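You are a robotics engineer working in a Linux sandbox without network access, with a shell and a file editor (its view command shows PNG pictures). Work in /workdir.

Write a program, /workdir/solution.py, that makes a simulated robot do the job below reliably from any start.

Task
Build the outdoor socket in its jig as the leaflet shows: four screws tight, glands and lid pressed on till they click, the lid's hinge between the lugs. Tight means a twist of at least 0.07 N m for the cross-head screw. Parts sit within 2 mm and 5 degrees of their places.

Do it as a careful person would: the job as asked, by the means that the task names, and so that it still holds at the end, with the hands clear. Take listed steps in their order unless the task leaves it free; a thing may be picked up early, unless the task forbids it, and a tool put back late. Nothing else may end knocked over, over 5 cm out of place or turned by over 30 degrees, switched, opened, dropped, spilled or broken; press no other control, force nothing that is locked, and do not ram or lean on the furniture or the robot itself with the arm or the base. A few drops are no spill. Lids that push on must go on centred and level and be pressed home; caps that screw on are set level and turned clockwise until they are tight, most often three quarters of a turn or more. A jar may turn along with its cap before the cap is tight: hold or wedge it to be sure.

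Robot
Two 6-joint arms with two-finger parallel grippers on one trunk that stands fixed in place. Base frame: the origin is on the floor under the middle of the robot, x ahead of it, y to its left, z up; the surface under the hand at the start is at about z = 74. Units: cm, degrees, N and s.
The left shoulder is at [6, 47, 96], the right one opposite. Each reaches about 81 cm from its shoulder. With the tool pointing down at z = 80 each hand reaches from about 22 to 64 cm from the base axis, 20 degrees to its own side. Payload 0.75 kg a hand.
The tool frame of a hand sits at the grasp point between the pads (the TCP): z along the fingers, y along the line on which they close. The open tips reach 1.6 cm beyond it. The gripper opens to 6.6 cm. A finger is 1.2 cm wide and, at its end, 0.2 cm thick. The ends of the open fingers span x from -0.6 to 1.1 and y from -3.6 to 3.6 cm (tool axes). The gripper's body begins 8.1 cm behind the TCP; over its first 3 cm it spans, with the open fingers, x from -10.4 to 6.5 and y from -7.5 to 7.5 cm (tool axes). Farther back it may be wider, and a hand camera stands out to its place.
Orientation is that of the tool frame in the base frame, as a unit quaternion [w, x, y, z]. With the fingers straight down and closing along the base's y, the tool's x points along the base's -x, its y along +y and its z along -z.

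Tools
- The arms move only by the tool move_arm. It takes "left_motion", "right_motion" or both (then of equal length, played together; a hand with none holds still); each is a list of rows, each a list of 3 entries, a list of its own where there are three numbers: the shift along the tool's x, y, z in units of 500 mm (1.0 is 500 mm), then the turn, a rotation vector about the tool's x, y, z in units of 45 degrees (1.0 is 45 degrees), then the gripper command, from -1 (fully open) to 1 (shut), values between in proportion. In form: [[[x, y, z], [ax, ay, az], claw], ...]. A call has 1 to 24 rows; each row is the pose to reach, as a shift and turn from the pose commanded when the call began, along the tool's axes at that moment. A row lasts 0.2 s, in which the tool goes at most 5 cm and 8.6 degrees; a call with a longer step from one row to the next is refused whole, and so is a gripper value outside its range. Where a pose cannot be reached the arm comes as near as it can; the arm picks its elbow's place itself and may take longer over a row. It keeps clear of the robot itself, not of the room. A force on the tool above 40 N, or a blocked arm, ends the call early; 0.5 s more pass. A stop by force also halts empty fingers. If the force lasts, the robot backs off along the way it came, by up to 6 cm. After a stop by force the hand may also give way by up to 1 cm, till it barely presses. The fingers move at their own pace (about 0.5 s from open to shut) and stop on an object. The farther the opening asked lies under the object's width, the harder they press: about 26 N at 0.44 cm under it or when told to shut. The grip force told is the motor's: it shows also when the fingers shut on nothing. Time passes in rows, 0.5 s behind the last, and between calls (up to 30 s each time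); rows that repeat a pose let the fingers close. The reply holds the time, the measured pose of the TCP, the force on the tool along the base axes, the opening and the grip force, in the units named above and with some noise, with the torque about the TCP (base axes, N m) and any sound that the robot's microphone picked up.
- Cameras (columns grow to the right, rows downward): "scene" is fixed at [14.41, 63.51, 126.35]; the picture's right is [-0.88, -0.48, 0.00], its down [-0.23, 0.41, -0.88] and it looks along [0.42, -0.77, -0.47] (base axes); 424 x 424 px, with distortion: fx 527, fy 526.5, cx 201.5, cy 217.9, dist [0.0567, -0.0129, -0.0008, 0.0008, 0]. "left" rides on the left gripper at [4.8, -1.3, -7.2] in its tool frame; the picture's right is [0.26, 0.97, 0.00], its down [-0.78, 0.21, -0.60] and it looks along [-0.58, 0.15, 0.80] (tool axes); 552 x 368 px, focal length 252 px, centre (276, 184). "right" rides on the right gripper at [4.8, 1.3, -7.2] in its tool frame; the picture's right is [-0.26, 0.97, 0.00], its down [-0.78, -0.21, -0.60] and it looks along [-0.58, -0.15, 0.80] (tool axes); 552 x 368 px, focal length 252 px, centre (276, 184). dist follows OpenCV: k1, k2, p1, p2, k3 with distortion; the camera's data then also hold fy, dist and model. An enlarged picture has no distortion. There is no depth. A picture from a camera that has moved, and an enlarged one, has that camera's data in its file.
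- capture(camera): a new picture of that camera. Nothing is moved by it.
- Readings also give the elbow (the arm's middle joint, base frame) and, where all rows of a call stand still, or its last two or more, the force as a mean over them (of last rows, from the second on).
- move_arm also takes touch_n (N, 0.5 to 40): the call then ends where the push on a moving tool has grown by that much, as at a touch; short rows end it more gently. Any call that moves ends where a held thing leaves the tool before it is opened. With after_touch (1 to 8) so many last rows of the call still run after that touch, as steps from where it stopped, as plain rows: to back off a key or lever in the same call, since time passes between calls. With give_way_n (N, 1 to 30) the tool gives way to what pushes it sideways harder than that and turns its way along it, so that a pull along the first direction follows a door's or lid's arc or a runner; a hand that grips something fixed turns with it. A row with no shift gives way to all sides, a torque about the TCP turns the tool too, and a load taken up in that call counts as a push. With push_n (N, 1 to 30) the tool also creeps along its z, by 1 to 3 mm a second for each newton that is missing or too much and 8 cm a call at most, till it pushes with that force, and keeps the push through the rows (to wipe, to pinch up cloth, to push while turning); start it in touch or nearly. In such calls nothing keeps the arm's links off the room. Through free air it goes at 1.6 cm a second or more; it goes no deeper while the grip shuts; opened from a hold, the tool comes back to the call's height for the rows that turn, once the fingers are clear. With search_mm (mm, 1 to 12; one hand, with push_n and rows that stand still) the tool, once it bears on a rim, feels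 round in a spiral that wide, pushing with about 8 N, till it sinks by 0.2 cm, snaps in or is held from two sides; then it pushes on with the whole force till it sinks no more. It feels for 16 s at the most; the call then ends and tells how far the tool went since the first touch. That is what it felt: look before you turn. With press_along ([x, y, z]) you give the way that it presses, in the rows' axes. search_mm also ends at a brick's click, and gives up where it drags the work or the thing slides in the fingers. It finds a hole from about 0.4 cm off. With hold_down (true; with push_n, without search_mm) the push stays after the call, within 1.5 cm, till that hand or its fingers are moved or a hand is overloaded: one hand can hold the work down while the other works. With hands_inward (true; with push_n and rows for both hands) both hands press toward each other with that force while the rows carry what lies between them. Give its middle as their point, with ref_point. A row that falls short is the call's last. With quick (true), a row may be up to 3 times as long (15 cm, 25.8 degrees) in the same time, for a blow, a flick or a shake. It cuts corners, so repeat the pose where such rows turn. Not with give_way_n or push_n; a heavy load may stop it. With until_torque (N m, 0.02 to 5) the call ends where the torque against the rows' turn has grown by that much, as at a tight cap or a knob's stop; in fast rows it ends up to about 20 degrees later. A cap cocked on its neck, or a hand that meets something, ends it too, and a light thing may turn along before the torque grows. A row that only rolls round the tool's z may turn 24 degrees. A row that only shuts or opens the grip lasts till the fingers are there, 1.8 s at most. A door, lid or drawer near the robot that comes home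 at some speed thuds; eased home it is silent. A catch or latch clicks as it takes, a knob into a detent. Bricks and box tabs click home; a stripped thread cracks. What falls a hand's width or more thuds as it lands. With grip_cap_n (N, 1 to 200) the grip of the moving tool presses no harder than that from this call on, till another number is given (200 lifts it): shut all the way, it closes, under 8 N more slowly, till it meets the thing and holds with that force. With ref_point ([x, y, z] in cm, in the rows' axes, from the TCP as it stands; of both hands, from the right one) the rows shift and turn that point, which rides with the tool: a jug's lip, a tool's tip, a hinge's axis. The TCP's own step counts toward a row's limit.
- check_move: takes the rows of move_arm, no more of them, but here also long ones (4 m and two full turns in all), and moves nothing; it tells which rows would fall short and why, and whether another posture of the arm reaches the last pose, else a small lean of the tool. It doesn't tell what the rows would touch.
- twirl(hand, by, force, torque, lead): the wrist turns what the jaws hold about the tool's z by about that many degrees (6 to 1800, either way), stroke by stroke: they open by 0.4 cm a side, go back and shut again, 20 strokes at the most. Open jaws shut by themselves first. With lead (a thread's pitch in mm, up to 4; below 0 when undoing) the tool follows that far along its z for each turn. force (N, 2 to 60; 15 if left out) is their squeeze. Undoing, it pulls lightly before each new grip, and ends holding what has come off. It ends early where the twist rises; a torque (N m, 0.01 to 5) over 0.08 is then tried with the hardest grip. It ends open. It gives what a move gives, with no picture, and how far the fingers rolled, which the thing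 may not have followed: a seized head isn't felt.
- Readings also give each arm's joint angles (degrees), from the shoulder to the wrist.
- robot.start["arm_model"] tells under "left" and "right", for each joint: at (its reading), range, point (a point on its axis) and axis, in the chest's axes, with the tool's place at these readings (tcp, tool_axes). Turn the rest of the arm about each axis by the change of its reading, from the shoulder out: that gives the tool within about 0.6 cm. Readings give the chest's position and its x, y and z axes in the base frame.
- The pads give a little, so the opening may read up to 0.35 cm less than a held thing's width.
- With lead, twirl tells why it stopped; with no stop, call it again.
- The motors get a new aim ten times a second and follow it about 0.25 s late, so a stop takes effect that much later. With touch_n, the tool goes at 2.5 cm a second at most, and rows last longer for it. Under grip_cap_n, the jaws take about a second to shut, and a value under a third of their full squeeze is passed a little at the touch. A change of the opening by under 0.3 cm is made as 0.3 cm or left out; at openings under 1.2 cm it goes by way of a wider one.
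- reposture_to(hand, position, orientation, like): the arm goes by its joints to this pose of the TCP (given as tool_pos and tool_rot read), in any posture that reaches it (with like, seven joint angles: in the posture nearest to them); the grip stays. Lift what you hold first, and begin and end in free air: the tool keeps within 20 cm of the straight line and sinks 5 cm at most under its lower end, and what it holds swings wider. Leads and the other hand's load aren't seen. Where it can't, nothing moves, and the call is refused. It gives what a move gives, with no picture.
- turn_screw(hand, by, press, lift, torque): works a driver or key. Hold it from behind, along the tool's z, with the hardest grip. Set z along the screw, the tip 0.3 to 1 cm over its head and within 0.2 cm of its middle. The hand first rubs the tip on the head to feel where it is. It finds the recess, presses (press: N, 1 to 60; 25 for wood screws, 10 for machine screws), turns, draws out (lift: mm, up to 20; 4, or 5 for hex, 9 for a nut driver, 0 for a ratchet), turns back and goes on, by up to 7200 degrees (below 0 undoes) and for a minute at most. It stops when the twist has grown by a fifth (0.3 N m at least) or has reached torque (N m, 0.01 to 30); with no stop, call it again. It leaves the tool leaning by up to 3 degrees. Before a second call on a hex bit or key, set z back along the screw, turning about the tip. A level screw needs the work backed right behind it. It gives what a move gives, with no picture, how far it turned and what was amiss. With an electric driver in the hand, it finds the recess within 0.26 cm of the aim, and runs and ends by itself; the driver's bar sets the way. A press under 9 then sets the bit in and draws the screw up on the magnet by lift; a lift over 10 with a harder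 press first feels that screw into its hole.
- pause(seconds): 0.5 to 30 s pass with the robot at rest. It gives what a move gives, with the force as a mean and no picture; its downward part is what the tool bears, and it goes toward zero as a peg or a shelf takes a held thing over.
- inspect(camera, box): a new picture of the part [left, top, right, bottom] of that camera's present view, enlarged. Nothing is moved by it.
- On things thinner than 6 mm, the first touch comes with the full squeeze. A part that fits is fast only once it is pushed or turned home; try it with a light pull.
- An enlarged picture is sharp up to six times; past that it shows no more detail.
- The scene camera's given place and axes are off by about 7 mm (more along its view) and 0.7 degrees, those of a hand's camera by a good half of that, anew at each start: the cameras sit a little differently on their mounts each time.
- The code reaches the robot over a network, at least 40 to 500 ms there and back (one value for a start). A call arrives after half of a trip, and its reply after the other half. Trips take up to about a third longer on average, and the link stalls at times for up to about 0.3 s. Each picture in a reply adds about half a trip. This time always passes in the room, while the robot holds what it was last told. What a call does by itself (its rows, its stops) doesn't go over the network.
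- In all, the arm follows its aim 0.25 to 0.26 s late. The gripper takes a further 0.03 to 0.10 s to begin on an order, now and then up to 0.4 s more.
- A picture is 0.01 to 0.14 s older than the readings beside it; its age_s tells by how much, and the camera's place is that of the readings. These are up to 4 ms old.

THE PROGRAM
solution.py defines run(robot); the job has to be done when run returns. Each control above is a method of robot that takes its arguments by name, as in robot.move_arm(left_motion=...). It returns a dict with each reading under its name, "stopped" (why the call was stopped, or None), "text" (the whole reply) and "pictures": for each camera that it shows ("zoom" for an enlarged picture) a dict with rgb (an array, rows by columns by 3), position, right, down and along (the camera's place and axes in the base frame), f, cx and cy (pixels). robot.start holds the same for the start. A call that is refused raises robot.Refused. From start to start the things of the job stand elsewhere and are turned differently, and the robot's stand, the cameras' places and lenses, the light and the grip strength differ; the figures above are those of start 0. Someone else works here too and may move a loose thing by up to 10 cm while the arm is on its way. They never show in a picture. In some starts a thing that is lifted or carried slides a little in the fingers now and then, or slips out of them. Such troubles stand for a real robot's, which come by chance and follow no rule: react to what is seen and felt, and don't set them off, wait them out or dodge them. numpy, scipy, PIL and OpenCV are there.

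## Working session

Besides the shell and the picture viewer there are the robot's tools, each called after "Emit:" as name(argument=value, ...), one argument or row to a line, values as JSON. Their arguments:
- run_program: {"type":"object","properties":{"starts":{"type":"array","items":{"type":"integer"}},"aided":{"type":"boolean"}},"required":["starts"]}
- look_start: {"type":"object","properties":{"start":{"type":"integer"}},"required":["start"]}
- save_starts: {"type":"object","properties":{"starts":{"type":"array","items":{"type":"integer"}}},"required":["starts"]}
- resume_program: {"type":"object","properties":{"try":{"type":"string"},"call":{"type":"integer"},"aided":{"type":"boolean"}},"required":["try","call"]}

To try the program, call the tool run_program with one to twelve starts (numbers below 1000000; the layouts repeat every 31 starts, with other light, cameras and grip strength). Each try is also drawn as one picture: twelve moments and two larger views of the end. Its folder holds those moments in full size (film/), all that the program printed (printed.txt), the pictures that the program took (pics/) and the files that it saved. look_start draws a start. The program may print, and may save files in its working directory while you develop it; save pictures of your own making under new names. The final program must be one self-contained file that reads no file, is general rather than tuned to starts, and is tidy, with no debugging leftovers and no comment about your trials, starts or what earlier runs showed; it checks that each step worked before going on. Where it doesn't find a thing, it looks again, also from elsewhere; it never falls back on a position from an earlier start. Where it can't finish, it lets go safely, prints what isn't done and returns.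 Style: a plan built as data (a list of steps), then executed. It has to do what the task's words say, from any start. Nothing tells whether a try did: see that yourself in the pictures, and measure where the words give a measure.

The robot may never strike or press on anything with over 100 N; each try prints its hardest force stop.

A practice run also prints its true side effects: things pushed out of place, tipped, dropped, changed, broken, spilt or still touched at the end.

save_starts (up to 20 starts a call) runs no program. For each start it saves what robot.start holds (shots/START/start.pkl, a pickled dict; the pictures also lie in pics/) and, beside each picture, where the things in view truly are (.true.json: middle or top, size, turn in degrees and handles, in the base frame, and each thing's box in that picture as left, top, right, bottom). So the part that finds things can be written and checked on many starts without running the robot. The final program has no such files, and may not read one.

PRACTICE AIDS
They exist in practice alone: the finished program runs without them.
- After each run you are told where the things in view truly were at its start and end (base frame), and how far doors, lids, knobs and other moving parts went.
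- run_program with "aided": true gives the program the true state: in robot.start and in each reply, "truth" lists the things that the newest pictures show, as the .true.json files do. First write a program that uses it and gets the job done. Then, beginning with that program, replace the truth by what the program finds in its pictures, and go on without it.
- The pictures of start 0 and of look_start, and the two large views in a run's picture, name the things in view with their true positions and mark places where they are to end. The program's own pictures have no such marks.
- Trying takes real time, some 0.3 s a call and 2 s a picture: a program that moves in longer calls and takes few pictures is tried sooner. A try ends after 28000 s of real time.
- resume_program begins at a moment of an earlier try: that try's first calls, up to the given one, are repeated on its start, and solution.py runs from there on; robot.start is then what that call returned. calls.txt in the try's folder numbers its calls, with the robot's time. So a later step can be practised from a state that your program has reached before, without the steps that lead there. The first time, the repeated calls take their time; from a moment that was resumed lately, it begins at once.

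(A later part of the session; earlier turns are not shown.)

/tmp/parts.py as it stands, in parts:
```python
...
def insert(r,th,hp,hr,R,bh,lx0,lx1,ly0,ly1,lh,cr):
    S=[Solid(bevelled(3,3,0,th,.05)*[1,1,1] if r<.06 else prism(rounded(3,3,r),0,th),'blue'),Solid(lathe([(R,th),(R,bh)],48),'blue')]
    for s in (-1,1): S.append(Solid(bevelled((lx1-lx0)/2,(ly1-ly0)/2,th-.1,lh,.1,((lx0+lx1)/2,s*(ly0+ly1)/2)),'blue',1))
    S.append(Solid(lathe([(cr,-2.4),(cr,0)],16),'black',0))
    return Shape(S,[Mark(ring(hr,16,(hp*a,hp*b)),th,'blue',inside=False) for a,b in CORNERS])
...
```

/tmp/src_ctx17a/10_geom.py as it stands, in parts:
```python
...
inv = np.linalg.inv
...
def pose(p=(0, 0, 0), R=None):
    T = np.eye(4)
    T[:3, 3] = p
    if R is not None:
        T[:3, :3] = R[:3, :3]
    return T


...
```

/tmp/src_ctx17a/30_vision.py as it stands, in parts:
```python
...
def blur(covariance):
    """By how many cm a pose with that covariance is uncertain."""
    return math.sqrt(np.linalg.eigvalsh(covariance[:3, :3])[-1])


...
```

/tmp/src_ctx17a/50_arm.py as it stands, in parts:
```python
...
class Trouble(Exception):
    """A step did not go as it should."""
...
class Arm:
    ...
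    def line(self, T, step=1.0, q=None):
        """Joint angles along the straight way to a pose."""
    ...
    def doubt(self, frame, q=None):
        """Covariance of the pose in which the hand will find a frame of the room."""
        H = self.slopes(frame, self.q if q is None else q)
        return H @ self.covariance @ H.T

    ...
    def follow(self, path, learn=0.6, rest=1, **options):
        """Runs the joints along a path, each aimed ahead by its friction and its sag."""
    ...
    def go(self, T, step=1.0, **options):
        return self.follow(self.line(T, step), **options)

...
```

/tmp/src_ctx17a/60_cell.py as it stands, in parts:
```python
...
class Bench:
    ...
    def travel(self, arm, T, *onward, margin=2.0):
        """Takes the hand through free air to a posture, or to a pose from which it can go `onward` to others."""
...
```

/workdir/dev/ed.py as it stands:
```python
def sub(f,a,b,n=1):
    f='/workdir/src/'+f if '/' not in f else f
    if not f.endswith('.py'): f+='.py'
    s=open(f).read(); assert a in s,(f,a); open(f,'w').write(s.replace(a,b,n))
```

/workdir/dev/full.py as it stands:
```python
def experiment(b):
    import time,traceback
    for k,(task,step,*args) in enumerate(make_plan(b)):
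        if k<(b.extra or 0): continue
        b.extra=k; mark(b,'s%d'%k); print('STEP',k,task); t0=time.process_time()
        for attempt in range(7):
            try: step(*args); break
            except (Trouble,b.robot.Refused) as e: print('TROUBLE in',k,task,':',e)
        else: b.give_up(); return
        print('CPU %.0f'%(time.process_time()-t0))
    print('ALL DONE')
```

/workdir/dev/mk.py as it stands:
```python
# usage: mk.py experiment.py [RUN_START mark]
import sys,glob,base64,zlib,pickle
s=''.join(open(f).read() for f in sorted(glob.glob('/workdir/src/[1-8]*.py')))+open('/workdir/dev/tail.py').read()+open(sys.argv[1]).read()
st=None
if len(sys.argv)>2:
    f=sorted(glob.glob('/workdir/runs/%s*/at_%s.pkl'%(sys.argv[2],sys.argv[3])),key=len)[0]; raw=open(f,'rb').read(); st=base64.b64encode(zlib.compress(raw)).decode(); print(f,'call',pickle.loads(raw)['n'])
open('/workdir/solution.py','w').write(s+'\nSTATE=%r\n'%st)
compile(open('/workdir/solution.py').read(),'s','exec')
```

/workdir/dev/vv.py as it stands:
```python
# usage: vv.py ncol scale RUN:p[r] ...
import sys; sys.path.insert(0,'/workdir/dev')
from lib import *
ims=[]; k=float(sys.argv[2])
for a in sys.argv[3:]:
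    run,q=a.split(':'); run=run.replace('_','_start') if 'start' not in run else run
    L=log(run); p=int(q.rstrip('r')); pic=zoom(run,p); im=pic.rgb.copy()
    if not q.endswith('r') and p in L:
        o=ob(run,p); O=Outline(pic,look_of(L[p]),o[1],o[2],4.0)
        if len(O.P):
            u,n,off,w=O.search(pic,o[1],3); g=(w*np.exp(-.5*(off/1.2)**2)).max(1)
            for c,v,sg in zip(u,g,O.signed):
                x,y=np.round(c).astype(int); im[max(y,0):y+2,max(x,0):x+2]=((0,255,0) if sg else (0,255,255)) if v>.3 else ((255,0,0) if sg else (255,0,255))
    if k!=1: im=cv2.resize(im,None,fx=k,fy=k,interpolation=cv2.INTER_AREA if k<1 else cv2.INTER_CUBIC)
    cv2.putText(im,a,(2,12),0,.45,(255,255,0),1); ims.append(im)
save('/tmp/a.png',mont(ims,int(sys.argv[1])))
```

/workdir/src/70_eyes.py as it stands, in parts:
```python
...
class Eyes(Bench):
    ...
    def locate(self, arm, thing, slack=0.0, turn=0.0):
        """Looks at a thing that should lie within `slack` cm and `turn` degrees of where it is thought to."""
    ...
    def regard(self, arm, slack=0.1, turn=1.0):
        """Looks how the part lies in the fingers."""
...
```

Emit:
resume_program(
  try="065_start161",
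  call=773,
  aided=true,
)

```text
start 161: the program ran to its end; ended at 1415 s after 15 calls; force stops 0; side effects: os rack power is still touched; picture: runs/066_start161/film.png
truly, at the start (base frame, cm): large socket box middle [51.3, 11.2, 76.5], turned 176.0 degrees; terminal strip middle [39.4, 8.5, 74.7], turned -20.0 degrees; large gasket middle [35.1, 23.2, 75.4], turned -61.0 degrees; large socket insert middle [62.7, 8.1, 76.2], turned 77.0 degrees; large cable gland middle [40.0, -16.5, 75.5], turned 105.0 degrees; large cable gland middle [41.9, -23.4, 75.5], turned 105.0 degrees; cross-head screw middle [35.5, -15.8, 75.2], turned 105.0 degrees; cross-head screw middle [36.4, -19.3, 75.2], turned 105.0 degrees; cross-head screw middle [37.4, -22.8, 75.2], turned 105.0 degrees; cross-head screw middle [38.3, -26.2, 75.2], turned 105.0 degrees; large socket lid middle [61.5, 21.3, 74.6], turned 141.0 degrees; screw stand middle [39.1, -20.5, 74.6], turned -75.0 degrees; gasket rest middle [35.1, 23.2, 74.6], turned -61.0 degrees; electric cross screwdriver middle [65.1, -25.2, 89.9], turned -120.0 degrees; cross screwdriver middle [61.0, -32.5, 84.1], turned -120.0 degrees; way bar (green end pushed in: it drives in; red: o middle [64.8, -25.0, 84.8], slid to 0.5 (shut -0.5, open 0.5)
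truly, at the end (base frame, cm): large socket box middle [50.4, -5.0, 77.9], turned -89.0 degrees; terminal strip middle [50.4, -5.0, 76.4], turned 1.0 degrees; large gasket middle [50.4, -5.0, 80.5], turned -180.0 degrees; large socket insert middle [50.5, -5.0, 79.9], turned -90.0 degrees; large cable gland middle [50.4, -1.7, 77.3], turned -179.0 degrees; large socket lid middle [61.5, 21.3, 74.6], turned 141.0 degrees; electric cross screwdriver middle [65.4, -25.1, 98.1], turned -119.0 degrees; way bar (green end pushed in: it drives in; red: o middle [64.9, -24.9, 93.1], slid to 0.5 (shut -0.5, open 0.5); electric cross screwdriver shaft middle [65.2, -25.2, 87.7], turned to 0.1 degrees (shut 0.0, open 360.0); cross screwdriver middle [61.0, -32.5, 84.1], turned -120.0 degrees; tool block middle [63.1, -28.9, 77.5], turned -120.0 degrees; gasket rest middle [35.1, 23.3, 74.6], turned -61.0 degrees; spring clip middle [45.4, 43.4, 77.7], turned -90.0 degrees; screw stand middle [39.0, -20.4, 74.6], turned -75.0 degrees; spring clip middle [45.4, 47.8, 77.7], turned -90.0 degrees; pillar thumb nut middle [45.4, 52.2, 76.7], turned 90.0 degrees
truly, parts that move: way bar (green end pushed in: it drives in; red: o slides from -5 (shut) to 5 (open) mm: 5 at the start, 5 to 5 on the way, 5 at the end; electric cross screwdriver shaft turns from 0 (shut) to 360 (open) degrees: -0 at the start, -0.2 to 0.8 on the way, 0.1 at the end
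ALL DONE
```

```bash
cd /workdir; grep -v "chi " runs/066_start161/dev.txt | cut -c1-260 | head -40; echo; awk '/^STEP 13/,/TROUBLE/' runs/065_start161/dev.txt | cut -c1-200 | head -30; sed -n '783,790p' runs/065_start161/calls.txt; tail -4 runs/066_start161/calls.txt
```

```text
[774] jaws (6.0, 6.01)
  [778 p1] r sees electric driver 0.83 n296 reach 1.5 d [ 0.1  -0.3  -0.01] [-1.2 -0.5 -3.4]
  [780 p2] r sees electric driver 0.96 n276 reach 0.6 d [-0.3   0.1   0.02] [0.3 1.3 1.6]
  [782 p3] r sees electric driver 0.99 n284 reach 0.6 d [0.06 0.07 0.02] [0.2 0.2 1. ]
[784] settle (array([-0.11, -0.  ,  0.03]), array([-0.08,  0.1 ,  0.18]))
[786] jaws (0, 4.18)
SEND 14 None q-aim [ 0.   1.3  1.3  0.9 -0.5  0.4] q [ 39. -38.  59. -90.  65. -70.] sag [-0.   0.5  0.6  1.1 -0.5  0.3] F [ 0.42  0.44 -5.01] tip [ 64.5  -24.83  82.91] aimtip [ 65.41 -24.71  85.47]
clock: 1414.6
left_tool_pos: [27.28, 29.6, 106.12]
left_tool_rot: [0.048, 0.155, 0.986, -0.049]
left_wrist_force: [0.0, -0.3, 0.5]
left_mean force: [-0.28, -0.17, 0.07]
left_moment: [0.01, 0.02, -0.04]
left_grip_width: 6.59
left_finger_force: 0.1
left_joint angles: [37.6, -20.8, 0.0, 111.3, 2.3, 82.1, 19.5]
left_elbow: [2.0, 50.09, 126.21]
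right_tool_pos: [63.99, -23.48, 101.41]
right_tool_rot: [0.155, 0.733, -0.185, 0.636]
right_wrist_force: [0.1, -1.0, -4.5]
right_mean force: [0.42, 0.44, -5.01]
right_moment: [0.03, -0.04, -0.03]
right_grip_width: 4.18
right_finger_force: 33.0
right_joint angles: [38.9, 40.6, 0.0, 70.2, -90.3, 65.4, -70.4]
right_elbow: [24.72, -31.88, 114.91]
right joints allow a turn about the tool's z of: [240.0, -100.0]
chest position: [0.01, 0.0, 95.99]
chest axes: [[1.0, 0.0, -0.0001], [0.0, 1.0, 0.0], [0.0001, 0.0, 1.0]]
  [788 p4] r sees electric driver 0.89 n424 reach 0.6 d [-0.   -0.01 -0.07] [ 0.2 -0.1  0.5]
  TRUTH tool block [63.1, -28.9, 77.5] yaw -30.0 tilt 0
  TRUTH electric cross screwdriver [65.4, -25.1, 98.1] yaw -29.0 tilt 2
  TRUTH electric cross screwdriver shaft [65.2, -25.2, 87.7] yaw 90.0 tilt None
ALL DONE
MARK end call 788 clock 1414.6

STEP 13 drive screw 1 tight
[774] jaws (6.0, 6.01)
  [778 p210] r sees electric driver 0.83 n299 reach 1.4 d [ 0.12 -0.3  -0.02] [-1.2 -0.6 -3.4]
    chi 0.3 [ 0.   -0.    0.02  0.74  1.08 -0.  ] [0.1  0.03 0.02 0.12 0.42 0.29] [-0.3 -0.1 -0.2  1.2  1.4 -2.6 -0.1  0.4 -0.1]
  [780 p211] r sees electric driver 0.97 n278 reach 0.6 d [-0.26  0.09  0.04] [0.3 1.3 1.7]
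    chi 0.3 [ 0.    0.   -0.04  0.46 -1.27 -0.02] [0.09 0.03 0.01 0.09 0.35 0.45] [-0.3 -0.1 -0.2  1.2  1.4 -2.6 -0.1  0.4 -0.1]
  [782 p212] r sees electric driver 0.99 n285 reach 0.6 d [-0.06  0.06  0.01] [0.2 0.4 0.9]
    chi 0.0 [ 0.    0.   -0.01  0.04 -0.46 -0.01] [0.07 0.03 0.01 0.09 0.28 0.45] [-0.3 -0.1 -0.2  1.2  1.4 -2.6 -0.1  0.4 -0.1]
[783] settle (array([ 0.02,  0.11, -0.04]), array([ 0.07, -0.13,  0.11]))
[785] jaws (0, 4.18)
  [786] STOPPED stopped in row 12 (right hand): the arm was blocked; the commanded pose is now the measured one
  [787 p213] r sees electric driver 0.97 n376 reach 0.6 d [ 0.58 -0.   -0.14] [-0.2 -1.7  0.7]
  [789] STOPPED stopped in row 9 (right hand): the arm was blocked; the commanded pose is now the measured one
TROUBLE in 13 drive screw 1 tight : the right arm was stopped on its way: stopped in row 9 (right hand): the arm was blocked; the commanded pose is now the measured one
783 1402.7 s move_arm
784 1404.6 s move_arm
785 1406.4 s move_arm
786 1409.5 s move_arm
787 1409.7 s inspect
788 1410.4 s check_move
789 1412.9 s move_arm
790 1413.4 s check_move
785 1408.9 s move_arm
786 1410.6 s move_arm
787 1414.6 s move_arm
788 1414.9 s inspect
```

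```bash
cd /workdir; grep -n "\.go(" src/*.py | grep -v "^\S* *arm.go\|^\S* *self.go"; grep -h "STOPPED" runs/06[2-5]_*/dev.txt | sed 's/.*hand): //' | cut -c1-60 | sort | uniq -c; grep -B2 "blocked" runs/06[25]_*/dev.txt | cut -c1-170 | head -60
```

```text
      2 the arm was blocked (hand on something outside); the command
     17 the arm was blocked; the commanded pose is now the measured 
      1 the force on the tool passed its limit at 42 N (the readings
     30 the held thing left the tool; the commanded pose is now the 
runs/065_start160/dev.txt-   press 14 [-0.07 -0.21  0.07] [ 1.8 11.7 -4.4]
runs/065_start160/dev.txt-   press 18 [-0.07 -0.22  0.06] [ 4.6 13.2 -5.3]
runs/065_start160/dev.txt:  [367] STOPPED stopped in row 6 (left hand): the arm was blocked; the commanded pose is now the measured one
--
runs/065_start161/dev.txt-[783] settle (array([ 0.02,  0.11, -0.04]), array([ 0.07, -0.13,  0.11]))
runs/065_start161/dev.txt-[785] jaws (0, 4.18)
runs/065_start161/dev.txt:  [786] STOPPED stopped in row 12 (right hand): the arm was blocked; the commanded pose is now the measured one
runs/065_start161/dev.txt-  [787 p213] r sees electric driver 0.97 n376 reach 0.6 d [ 0.58 -0.   -0.14] [-0.2 -1.7  0.7]
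runs/065_start161/dev.txt:  [789] STOPPED stopped in row 9 (right hand): the arm was blocked; the commanded pose is now the measured one
runs/065_start161/dev.txt:TROUBLE in 13 drive screw 1 tight : the right arm was stopped on its way: stopped in row 9 (right hand): the arm was blocked; the commanded pose
```

```bash
cd /workdir; grep -a -B1 "blocked\|force on the tool passed" runs/06[2-4]_*/dev.txt | grep -av "TROUBLE\|^--" | cut -c1-190 | head -50
```

```text
runs/063_start142/dev.txt-   press 18 [-0.05 -0.05 -0.03] [ 0.6 18.2 -3.6]
runs/063_start142/dev.txt:  [626] STOPPED stopped in row 6 (left hand): the arm was blocked; the commanded pose is now the measured one
runs/063_start142/dev.txt-   press 22 [-0.02 -0.04 -0.01] [ 2.1 18.6 -3.6]
runs/063_start142/dev.txt:  [627] STOPPED stopped in row 6 (left hand): the arm was blocked; the commanded pose is now the measured one
runs/063_start142/dev.txt-   press 18 [-0.04  0.01 -0.02] [ 1.2 18.5 -2.4]
runs/063_start142/dev.txt:  [656] STOPPED stopped in row 6 (left hand): the arm was blocked; the commanded pose is now the measured one
runs/063_start142/dev.txt-   press 22 [-0.03 -0.    0.02] [ 1.6 20.4 -3.1]
runs/063_start142/dev.txt:  [657] STOPPED stopped in row 6 (left hand): the arm was blocked; the commanded pose is now the measured one
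runs/063_start142/dev.txt-   press 18 [-0.1  -0.08  0.02] [-0.5 19.7 -3.9]
runs/063_start142/dev.txt:  [748] STOPPED stopped in row 5 (left hand): the arm was blocked; the commanded pose is now the measured one
runs/063_start142/dev.txt-   press 22 [-0.09 -0.12  0.05] [ 2.  19.6 -4. ]
runs/063_start142/dev.txt:  [749] STOPPED stopped in row 6 (left hand): the arm was blocked; the commanded pose is now the measured one
runs/063_start142/dev.txt-   press 18 [-0.04  0.01 -0.01] [-0.2 20.  -2. ]
runs/063_start142/dev.txt:  [781] STOPPED stopped in row 6 (left hand): the arm was blocked; the commanded pose is now the measured one
runs/063_start142/dev.txt-   press 22 [-0.02  0.01  0.03] [-0.1 21.6 -2.7]
runs/063_start142/dev.txt:  [782] STOPPED stopped in row 6 (left hand): the arm was blocked; the commanded pose is now the measured one
runs/063_start142/dev.txt-   press 18 [-0.1  -0.05  0.03] [ 0.  19.5 -1.9]
runs/063_start142/dev.txt:  [857] STOPPED stopped in row 6 (left hand): the arm was blocked; the commanded pose is now the measured one
runs/063_start142/dev.txt-   press 22 [-0.1  -0.04  0.06] [ 0.4 21.1 -2.5]
runs/063_start142/dev.txt:  [858] STOPPED stopped in row 6 (left hand): the arm was blocked; the commanded pose is now the measured one
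runs/063_start143/dev.txt-  [977] CHECK right hand would fall short: row 11 (row 11: the arm can't take that pose from this posture; short by 0.3 cm and 1.0 degrees; another posture of the a
runs/063_start143/dev.txt:  [981] STOPPED stopped in row 14 (right hand): the force on the tool passed its limit at 42 N (the readings are from after the stop); the commanded pose is now the
runs/064_start152/dev.txt-   press 18 [-0.11 -0.36  0.24] [ 3.7 13.6 -4.6]
runs/064_start152/dev.txt:  [484] STOPPED stopped in row 5 (left hand): the arm was blocked; the commanded pose is now the measured one
runs/064_start152/dev.txt-   press 22 [ 0.01 -0.15  0.1 ] [ 5.  14.5 -5.2]
runs/064_start152/dev.txt:  [485] STOPPED stopped in row 6 (left hand): the arm was blocked; the commanded pose is now the measured one
runs/064_start153/dev.txt-   press 18 [-0.06 -0.42  0.21] [ 5.8 11.4 -4.1]
runs/064_start153/dev.txt:  [503] STOPPED stopped in row 6 (left hand): the arm was blocked; the commanded pose is now the measured one
runs/064_start153/dev.txt-   press 22 [ 0.04 -0.39  0.29] [ 4.3 17.1 -4.5]
runs/064_start153/dev.txt:  [504] STOPPED stopped in row 6 (left hand): the arm was blocked; the commanded pose is now the measured one
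runs/064_start157/dev.txt-   press 18 [0.24 0.18 0.27] [  3.  -16.1  -2.2]
runs/064_start157/dev.txt:  [587] STOPPED stopped in row 6 (right hand): the arm was blocked (hand on something outside); the commanded pose is now the measured one
runs/064_start157/dev.txt-   press 22 [0.27 0.2  0.3 ] [  5.  -18.4  -5.1]
runs/064_start157/dev.txt:  [588] STOPPED stopped in row 6 (right hand): the arm was blocked (hand on something outside); the commanded pose is now the measured one
```

```bash
cd /workdir; for f in runs/06[25]_*/dev.txt; do echo -n "$(echo $f | cut -c6-17): "; awk '/^STEP/{s=$0} /^   press/{if (s ~ /gland/) printf "%s ", $2} /snap/{printf "* | "} END{print ""}' $f; done; awk '/^STEP 6/,/^STEP 7/' runs/065_start160/dev.txt | grep -a "press\|snap\|line up\|feel\|wriggle" | cut -c1-120;  awk '/^STEP 6/,/^STEP 7/' runs/064_start153/dev.txt | grep -a "press\|snap\|line up\|feel\|wriggle\|TROU" | cut -c1-120
```

```text
062_start13/: 
062_start131: 10 14 * | 18 10 14 * | 18 
062_start132: 10 14 * | 18 10 * | 14 * | 
062_start133: 10 14 * | 18 10 14 * | 18 * | 
062_start134: 10 * | 14 10 * | 14 * | 
062_start135: 10 14 * | 18 10 14 * | 18 * | 
062_start14/: 10 * | 14 10 14 * | 18 * | 
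062_start16/: 10 * | 14 10 14 * | 18 * | 
062_start17/: 10 * | 14 10 * | 14 * | 
062_start18/: 10 * | 14 10 * | 14 * | 
062_start6/d: 10 * | 14 10 * | 14 
062_start7/d: 10 14 * | 18 10 * | 14 * | 
065_start151: 
065_start158: 10 * | 14 10 * | 14 * | 
065_start159: 10 14 * | 18 10 * | 14 * | 
065_start160: 10 * | 14 10 14 18 * | 22 * | 
065_start161: 10 * | 14 10 14 * | 18 
065_start162: 10 14 * | 18 10 * | 14 * | 
065_start163: 10 * | 14 10 * | 14 * | 
065_start164: 10 14 * | 18 10 * | 14 * | 
065_start165: 10 14 * | 18 10 * | 14 * | 
065_start168: 10 * | 14 10 * | 14 * | 
065_start178: 10 * | 14 10 14 * | 18 * | 
065_start184: 10 * | 14 10 * | 14 * | 
STEP 6 press in the left gland
   feel left 0.77 short 0.91 [ 0.12 -0.06  0.91] [0.7 0.7 1.1]
   feel left 0.57 short 0.72 [ 0.11 -0.08  0.72] [0.8 0.5 0.4]
   feel left 0.37 short 0.40 [ 0.12 -0.1   0.4 ] [0.4 1.  0.8]
   feel left 0.17 short 0.17 [ 0.12 -0.11  0.17] [0.6 0.8 1. ]
   feel left -0.03 short -0.03 [ 0.18 -0.2  -0.03] [0.4 0.4 0.4]
   feel left -0.23 short -0.04 [ 0.19 -0.18 -0.04] [ 0.2 -0.6  4.4]
  line up [-0.27  0.61  0.05] [-0.2 -0.  -0.5]
  line up [-0.02 -0.06  0.01] [-0.  -0.1 -0. ]
   feel left 0.94 short 0.96 [ 0.11  0.96 -0.11] [-0.3  0.1  0.1]
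   feel left 0.74 short 0.81 [ 0.16  0.81 -0.08] [-0.7  0.3  0.7]
   feel left 0.54 short 0.75 [ 0.14  0.75 -0.05] [0.3 0.1 0.5]
   feel left 0.34 short 0.70 [ 0.16  0.7  -0.07] [-4.3  6.2  3.2]
   wriggle [0. 0. 0.] [0. 0. 0.] [ 0.16  0.58 -0.08] [-11.   13.7   6.9]
   wriggle [0. 0. 0.] [-0.16 -0.    0.08] [ 0.13  0.58 -0.07] [0.7 2.4 0.2]
   wriggle [0. 0. 0.] [-0.29 -0.    0.16] [ 0.12  0.57 -0.08] [ 2.6 -0.1 -1. ]
   wriggle [ 0.17  0.   -0.07] [-0.2  -0.    0.12] [ 0.14  0.54 -0.06] [-9.  11.3  6.1]
   wriggle [-0.18  0.   -0.04] [-0.1  -0.    0.06] [ 0.13  0.55 -0.06] [0.6 2.2 1.5]
   wriggle [-0.18  0.   -0.04] [-0.35 -0.    0.08] [ 0.02  0.54 -0.09] [ 3.2 -1.  -0.7]
   wriggle [-0.18  0.   -0.04] [-0.55 -0.    0.12] [-0.14  0.54 -0.03] [ 4.  -1.1 -1.1]
   wriggle [ 0.12 -0.    0.14] [-0.27 -0.    0.06] [-0.05  0.17  0.07] [-3.   2.6  0.8]
   press 10 [-0.05 -0.17  0.07] [ 2.4  7.3 -3.2]
   press 14 [-0.07 -0.21  0.07] [ 1.8 11.7 -4.4]
   press 18 [-0.07 -0.22  0.06] [ 4.6 13.2 -5.3]
  [367]  heard: snap
   press 22 [ 0.02 -0.22  0.14] [ 3.1 17.2 -5.7]
STEP 6 press in the left gland
trouble in 6 press in the left gland : dropped left gland
   feel left 0.83 short 0.91 [0.2  0.16 0.91] [-0.3 -0.6 -0.5]
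   feel left 0.63 short 0.68 [0.13 0.14 0.68] [ 1.8  1.8 -0.5]
   feel left 0.43 short 0.51 [0.06 0.09 0.51] [ 2.4  2.1 -0.4]
   feel left 0.23 short 0.23 [0.04 0.04 0.23] [ 1.9  1.6 -0.3]
   feel left 0.03 short 0.00 [-0.01  0.02  0.  ] [ 1.6  1.4 -0.4]
   feel left -0.17 short -0.05 [-0.01  0.04 -0.05] [0.8 0.5 2.4]
   feel left -0.37 short -0.06 [ 0.03  0.03 -0.06] [-0.   0.9  4.3]
  line up [ 0.19  0.71 -0.1 ] [-0.2  0.2  0.6]
  line up [-0.01 -0.06 -0.03] [-0.2  0.2  0. ]
   feel left 0.94 short 0.93 [-0.07  0.93 -0.06] [-0.3 -0.2 -0.2]
   feel left 0.74 short 0.82 [ 0.03  0.82 -0.02] [-0.5  0.7 -0.2]
   feel left 0.54 short 0.72 [0.09 0.72 0.01] [-0.5  0.4  0.4]
   feel left 0.34 short 0.72 [0.12 0.72 0.02] [-4.1  5.6  3.1]
   wriggle [0. 0. 0.] [0. 0. 0.] [0.13 0.58 0.01] [-10.2  12.4   7. ]
   wriggle [0. 0. 0.] [-0.13  0.   -0.01] [0.13 0.59 0.02] [-6.9  9.   5.2]
   wriggle [0. 0. 0.] [-0.26  0.   -0.04] [ 0.12  0.64 -0.1 ] [-0.3  4.2  6.4]
   wriggle [-0.14  0.   -0.11] [-0.19 -0.    0.03] [ 0.14  0.64 -0.15] [-3.8  6.7  4.6]
   wriggle [-0.14  0.   -0.11] [-0.44 -0.    0.08] [ 0.01  0.65 -0.11] [ 4.3 -1.3 -1.3]
   wriggle [-0.14  0.   -0.11] [-0.6  -0.    0.07] [-0.13  0.71 -0.14] [ 3.3 -0.3 -0.8]
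   wriggle [ 0.05 -0.    0.17] [-0.3  -0.    0.04] [-0.04  0.44 -0.02] [-2.4  3.   0.4]
   press 10 [-0.03 -0.2   0.15] [ 3.8  5.3 -4.3]
   press 14 [-0.02 -0.3   0.17] [ 4.9  7.9 -5. ]
   press 18 [-0.06 -0.42  0.21] [ 5.8 11.4 -4.1]
   press 22 [ 0.04 -0.39  0.29] [ 4.3 17.1 -4.5]
   press 26 [-0.01 -0.42  0.18] [10.5 13.8 -7.8]
TROUBLE in 6 press in the left gland : the left gland did not click
  line up [0.09 0.94 0.09] [-0.1 -0.3  0.4]
  line up [-0.    0.02  0.05] [-0.1 -0.2  0.1]
   feel left 1.02 short 1.11 [0.18 1.11 0.02] [-2.   3.4  1.5]
   feel left 0.82 short 1.11 [0.18 1.11 0.02] [-2.9  5.   2.2]
   wriggle [0. 0. 0.] [0. 0. 0.] [ 0.2   0.59 -0.01] [-11.   13.8   7. ]
   wriggle [0. 0. 0.] [-0.2  -0.    0.01] [ 0.17  0.61 -0.  ] [0.3 3.6 1.7]
   wriggle [0. 0. 0.] [-0.37 -0.    0.01] [ 0.17  0.61 -0.01] [1.6 1.7 0.8]
   wriggle [-0.14  0.   -0.11] [-0.27 -0.    0.01] [ 0.15  0.63 -0.04] [-5.   7.4  4.8]
   wriggle [-0.14  0.   -0.11] [-0.52  0.   -0.06] [-0.05  0.48 -0.  ] [ 4.  -1.2 -0.8]
   wriggle [-0.14  0.   -0.11] [-0.61  0.   -0.17] [-0.11  0.37  0.03] [0.8 1.2 1.6]
   wriggle [ 0.05 -0.    0.17] [-0.32  0.   -0.15] [-0.1   0.15  0.09] [-2.8  1.9  1.2]
   feel left 0.46 short 0.46 [-0.    0.46  0.03] [-0.6  1.8  0.2]
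   feel left 0.26 short 0.47 [0.05 0.47 0.02] [-3.6  5.7  2.2]
   press 10 [-0.01  0.02  0.03] [-0.6 11.9 -1.4]
  [533]  heard: snap
   press 14 [-0.08 -0.08  0.02] [-1.3 14.7 -2.5]
```

```bash
cd /workdir; cat > /tmp/p.py <<'EOF'
import sys; sys.path.insert(0,'/workdir/dev')
from ed import sub
sub('50_arm','''        return self.follow(self.line(T, step), **options)
''','''        """Goes straight to a pose.  A load can make the arm trail so far that it counts as blocked: it then goes on slower."""
        for slowness in (1, 2, 4):
            stopped = self.follow(self.line(T, step / slowness), **options)
            if not stopped:
                return
            if 'blocked' not in stopped:
                break
        raise Trouble('the %s arm was stopped: %s' % (self.side, stopped))
''')
sub('83_driver','arm.go(pose(Z * 8.5) @ tool, step=0.7, rest=2)','arm.go(pose(Z * 8.5) @ tool, step=0.5, rest=2)')
sub('85_job','''        self.travel(arm, pose(Z * 2.5) @ mouth @ inv(arm.grip))
        if not self.locate(arm, self.bore, 1.2):
            raise Trouble('the hole in the tool block does not show')
''','''        for aside in (0, 1.5, -1.5, 3):
            self.travel(arm, mouth @ pose((abs(aside), aside, 2.5)) @ inv(arm.grip))
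            self.regard(arm)
            if self.locate(arm, self.bore, 1.2):
                break
        else:
            raise Trouble('the hole in the tool block does not show')
''')
sub('85_job','if not self.locate(arm, reference) and blur(arm.doubt(seat)) > 0.2:','if not self.locate(arm, reference) and reference is not self.bore and blur(arm.doubt(seat)) > 0.2:')
EOF
python3 /tmp/p.py; export OMP_NUM_THREADS=1 OPENBLAS_NUM_THREADS=1; python3 dev/vv.py 4 0.7 065_151:56r 065_151:57r 065_151:61 065_151:70r 065_151:71 065_151:73 065_158:151 065_158:154; grep -n "^\[.*plan\|DROP\|sees terminal\|STOPPED\|clearing" runs/065_start151/dev.txt | sed -n '8,30p' | cut -c1-150
```

```text
128:[142] plan None
129:[142] plan None
140:[156] clearing (array([ 63.18, -10.36,  73.98]), array([58.77,  6.06, 74.68]))
142:  [160 p47] r sees terminal strip 0.98 n350 reach 1.5 d [-0.42  0.38  0.13] [-0.   0.3  0.1]
144:  [166 p48] r sees terminal strip 0.99 n249 reach 2.5 d [-0.92 -0.39 -0.1 ] [ 0.3 -0.3  0.4]
147:  [170 p50] r sees terminal strip 0.99 n373 reach 1.5 d [-0.1   0.02  0.06] [-0.3  0.5  0. ]
149:  [176 p51] r sees terminal strip 0.99 n306 reach 2.5 d [-1.04 -1.26  0.04] [-1.2 -1.1  3.2]
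152:  [183 p53] r sees terminal strip 1.00 n121 reach 1.5 d [-0.   -0.14  0.01] [-0.2 -0.3 -0.4]
154:  [189 p54] r sees terminal strip 1.00 n208 reach 2.5 d [-1.2  -1.94  0.02] [0.4 1.2 2.6]
157:  [193 p56] r sees terminal strip 1.00 n24 reach 1.5 d [ 0.01 -0.04 -0.01] [0.1 0.4 0.3]
158:  [199 p57] r sees terminal strip 0.10 n123 reach 2.5 d [-1.68  0.61  0.2 ] [ 0.2  0.2 -0.3]
161:  [205 p60] l sees terminal strip 1.00 n211 reach 1.6 d [-0.64  0.66 -0.04] [ 0.1  0.1 -4.1]
162:  [205 p60] l sees terminal strip 0.76 n154 reach 1.6 d [-0.64  0.76  0.19] [ 1.5 -7.4 -4. ]
163:  [205 p60] l sees terminal strip 0.78 n112 reach 1.6 d [-0.81  1.33 -1.39] [ 4.5  4.6 -4.2]
164:  [205 p60] l sees terminal strip 1.00 n108 reach 1.6 d [-0.64  0.64 -0.12] [ 0.6 -0.1 -4.1]
166:[205] plan None
169:  [214 p62] r sees terminal strip 0.99 n344 reach 1.5 d [-0.17  0.05  0.06] [-0.1  0.2  0.1]
171:  [220 p63] r sees terminal strip 0.98 n233 reach 2.5 d [-0.4   1.4  -0.09] [0.1 0.3 2.4]
174:  [224 p65] r sees terminal strip 0.98 n245 reach 1.5 d [-0.01 -0.06  0.01] [-0.1 -0.2 -0. ]
176:  [230 p66] r sees terminal strip 0.97 n292 reach 2.5 d [-0.64  1.02 -0.01] [0.1 0.2 0.5]
179:  [234 p68] r sees terminal strip 1.00 n97 reach 1.5 d [-0.05  0.01 -0.01] [ 0.1 -0.   0.1]
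181:  [240 p69] r sees terminal strip 0.99 n124 reach 2.5 d [ 0.22 -0.78 -0.01] [ 0.2  0.  -2. ]
```

View /tmp/a.png

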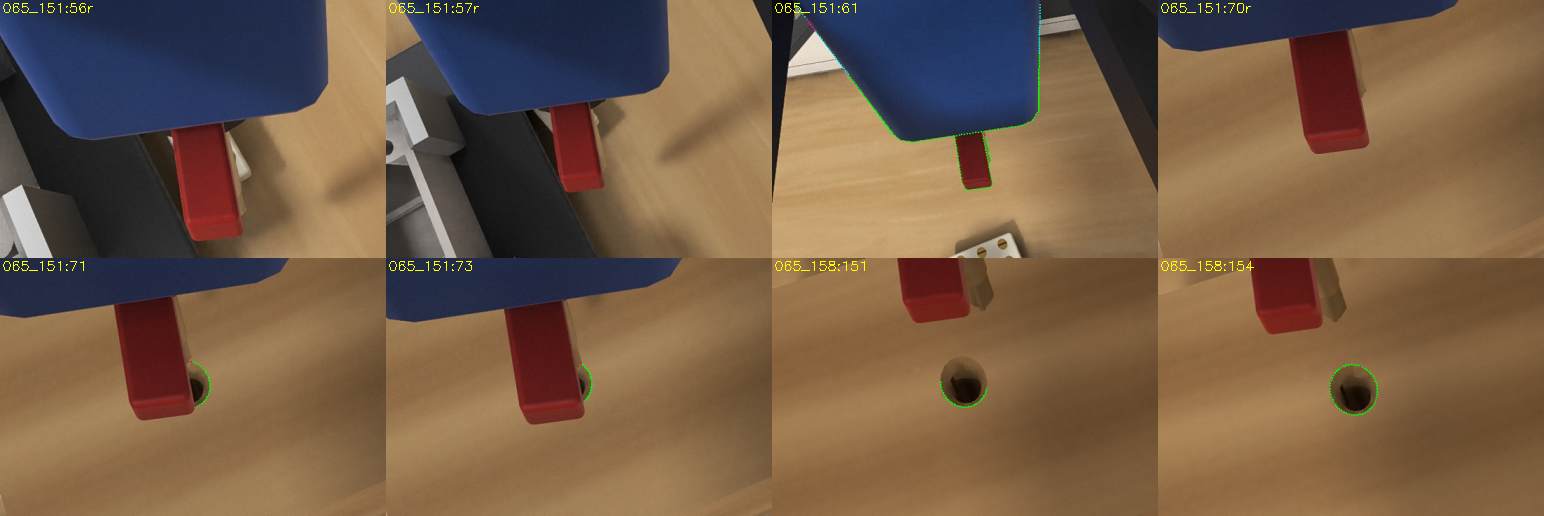

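```bash
cd /workdir; python3 dev/mk.py dev/full.py
```

```text
(no output)
```

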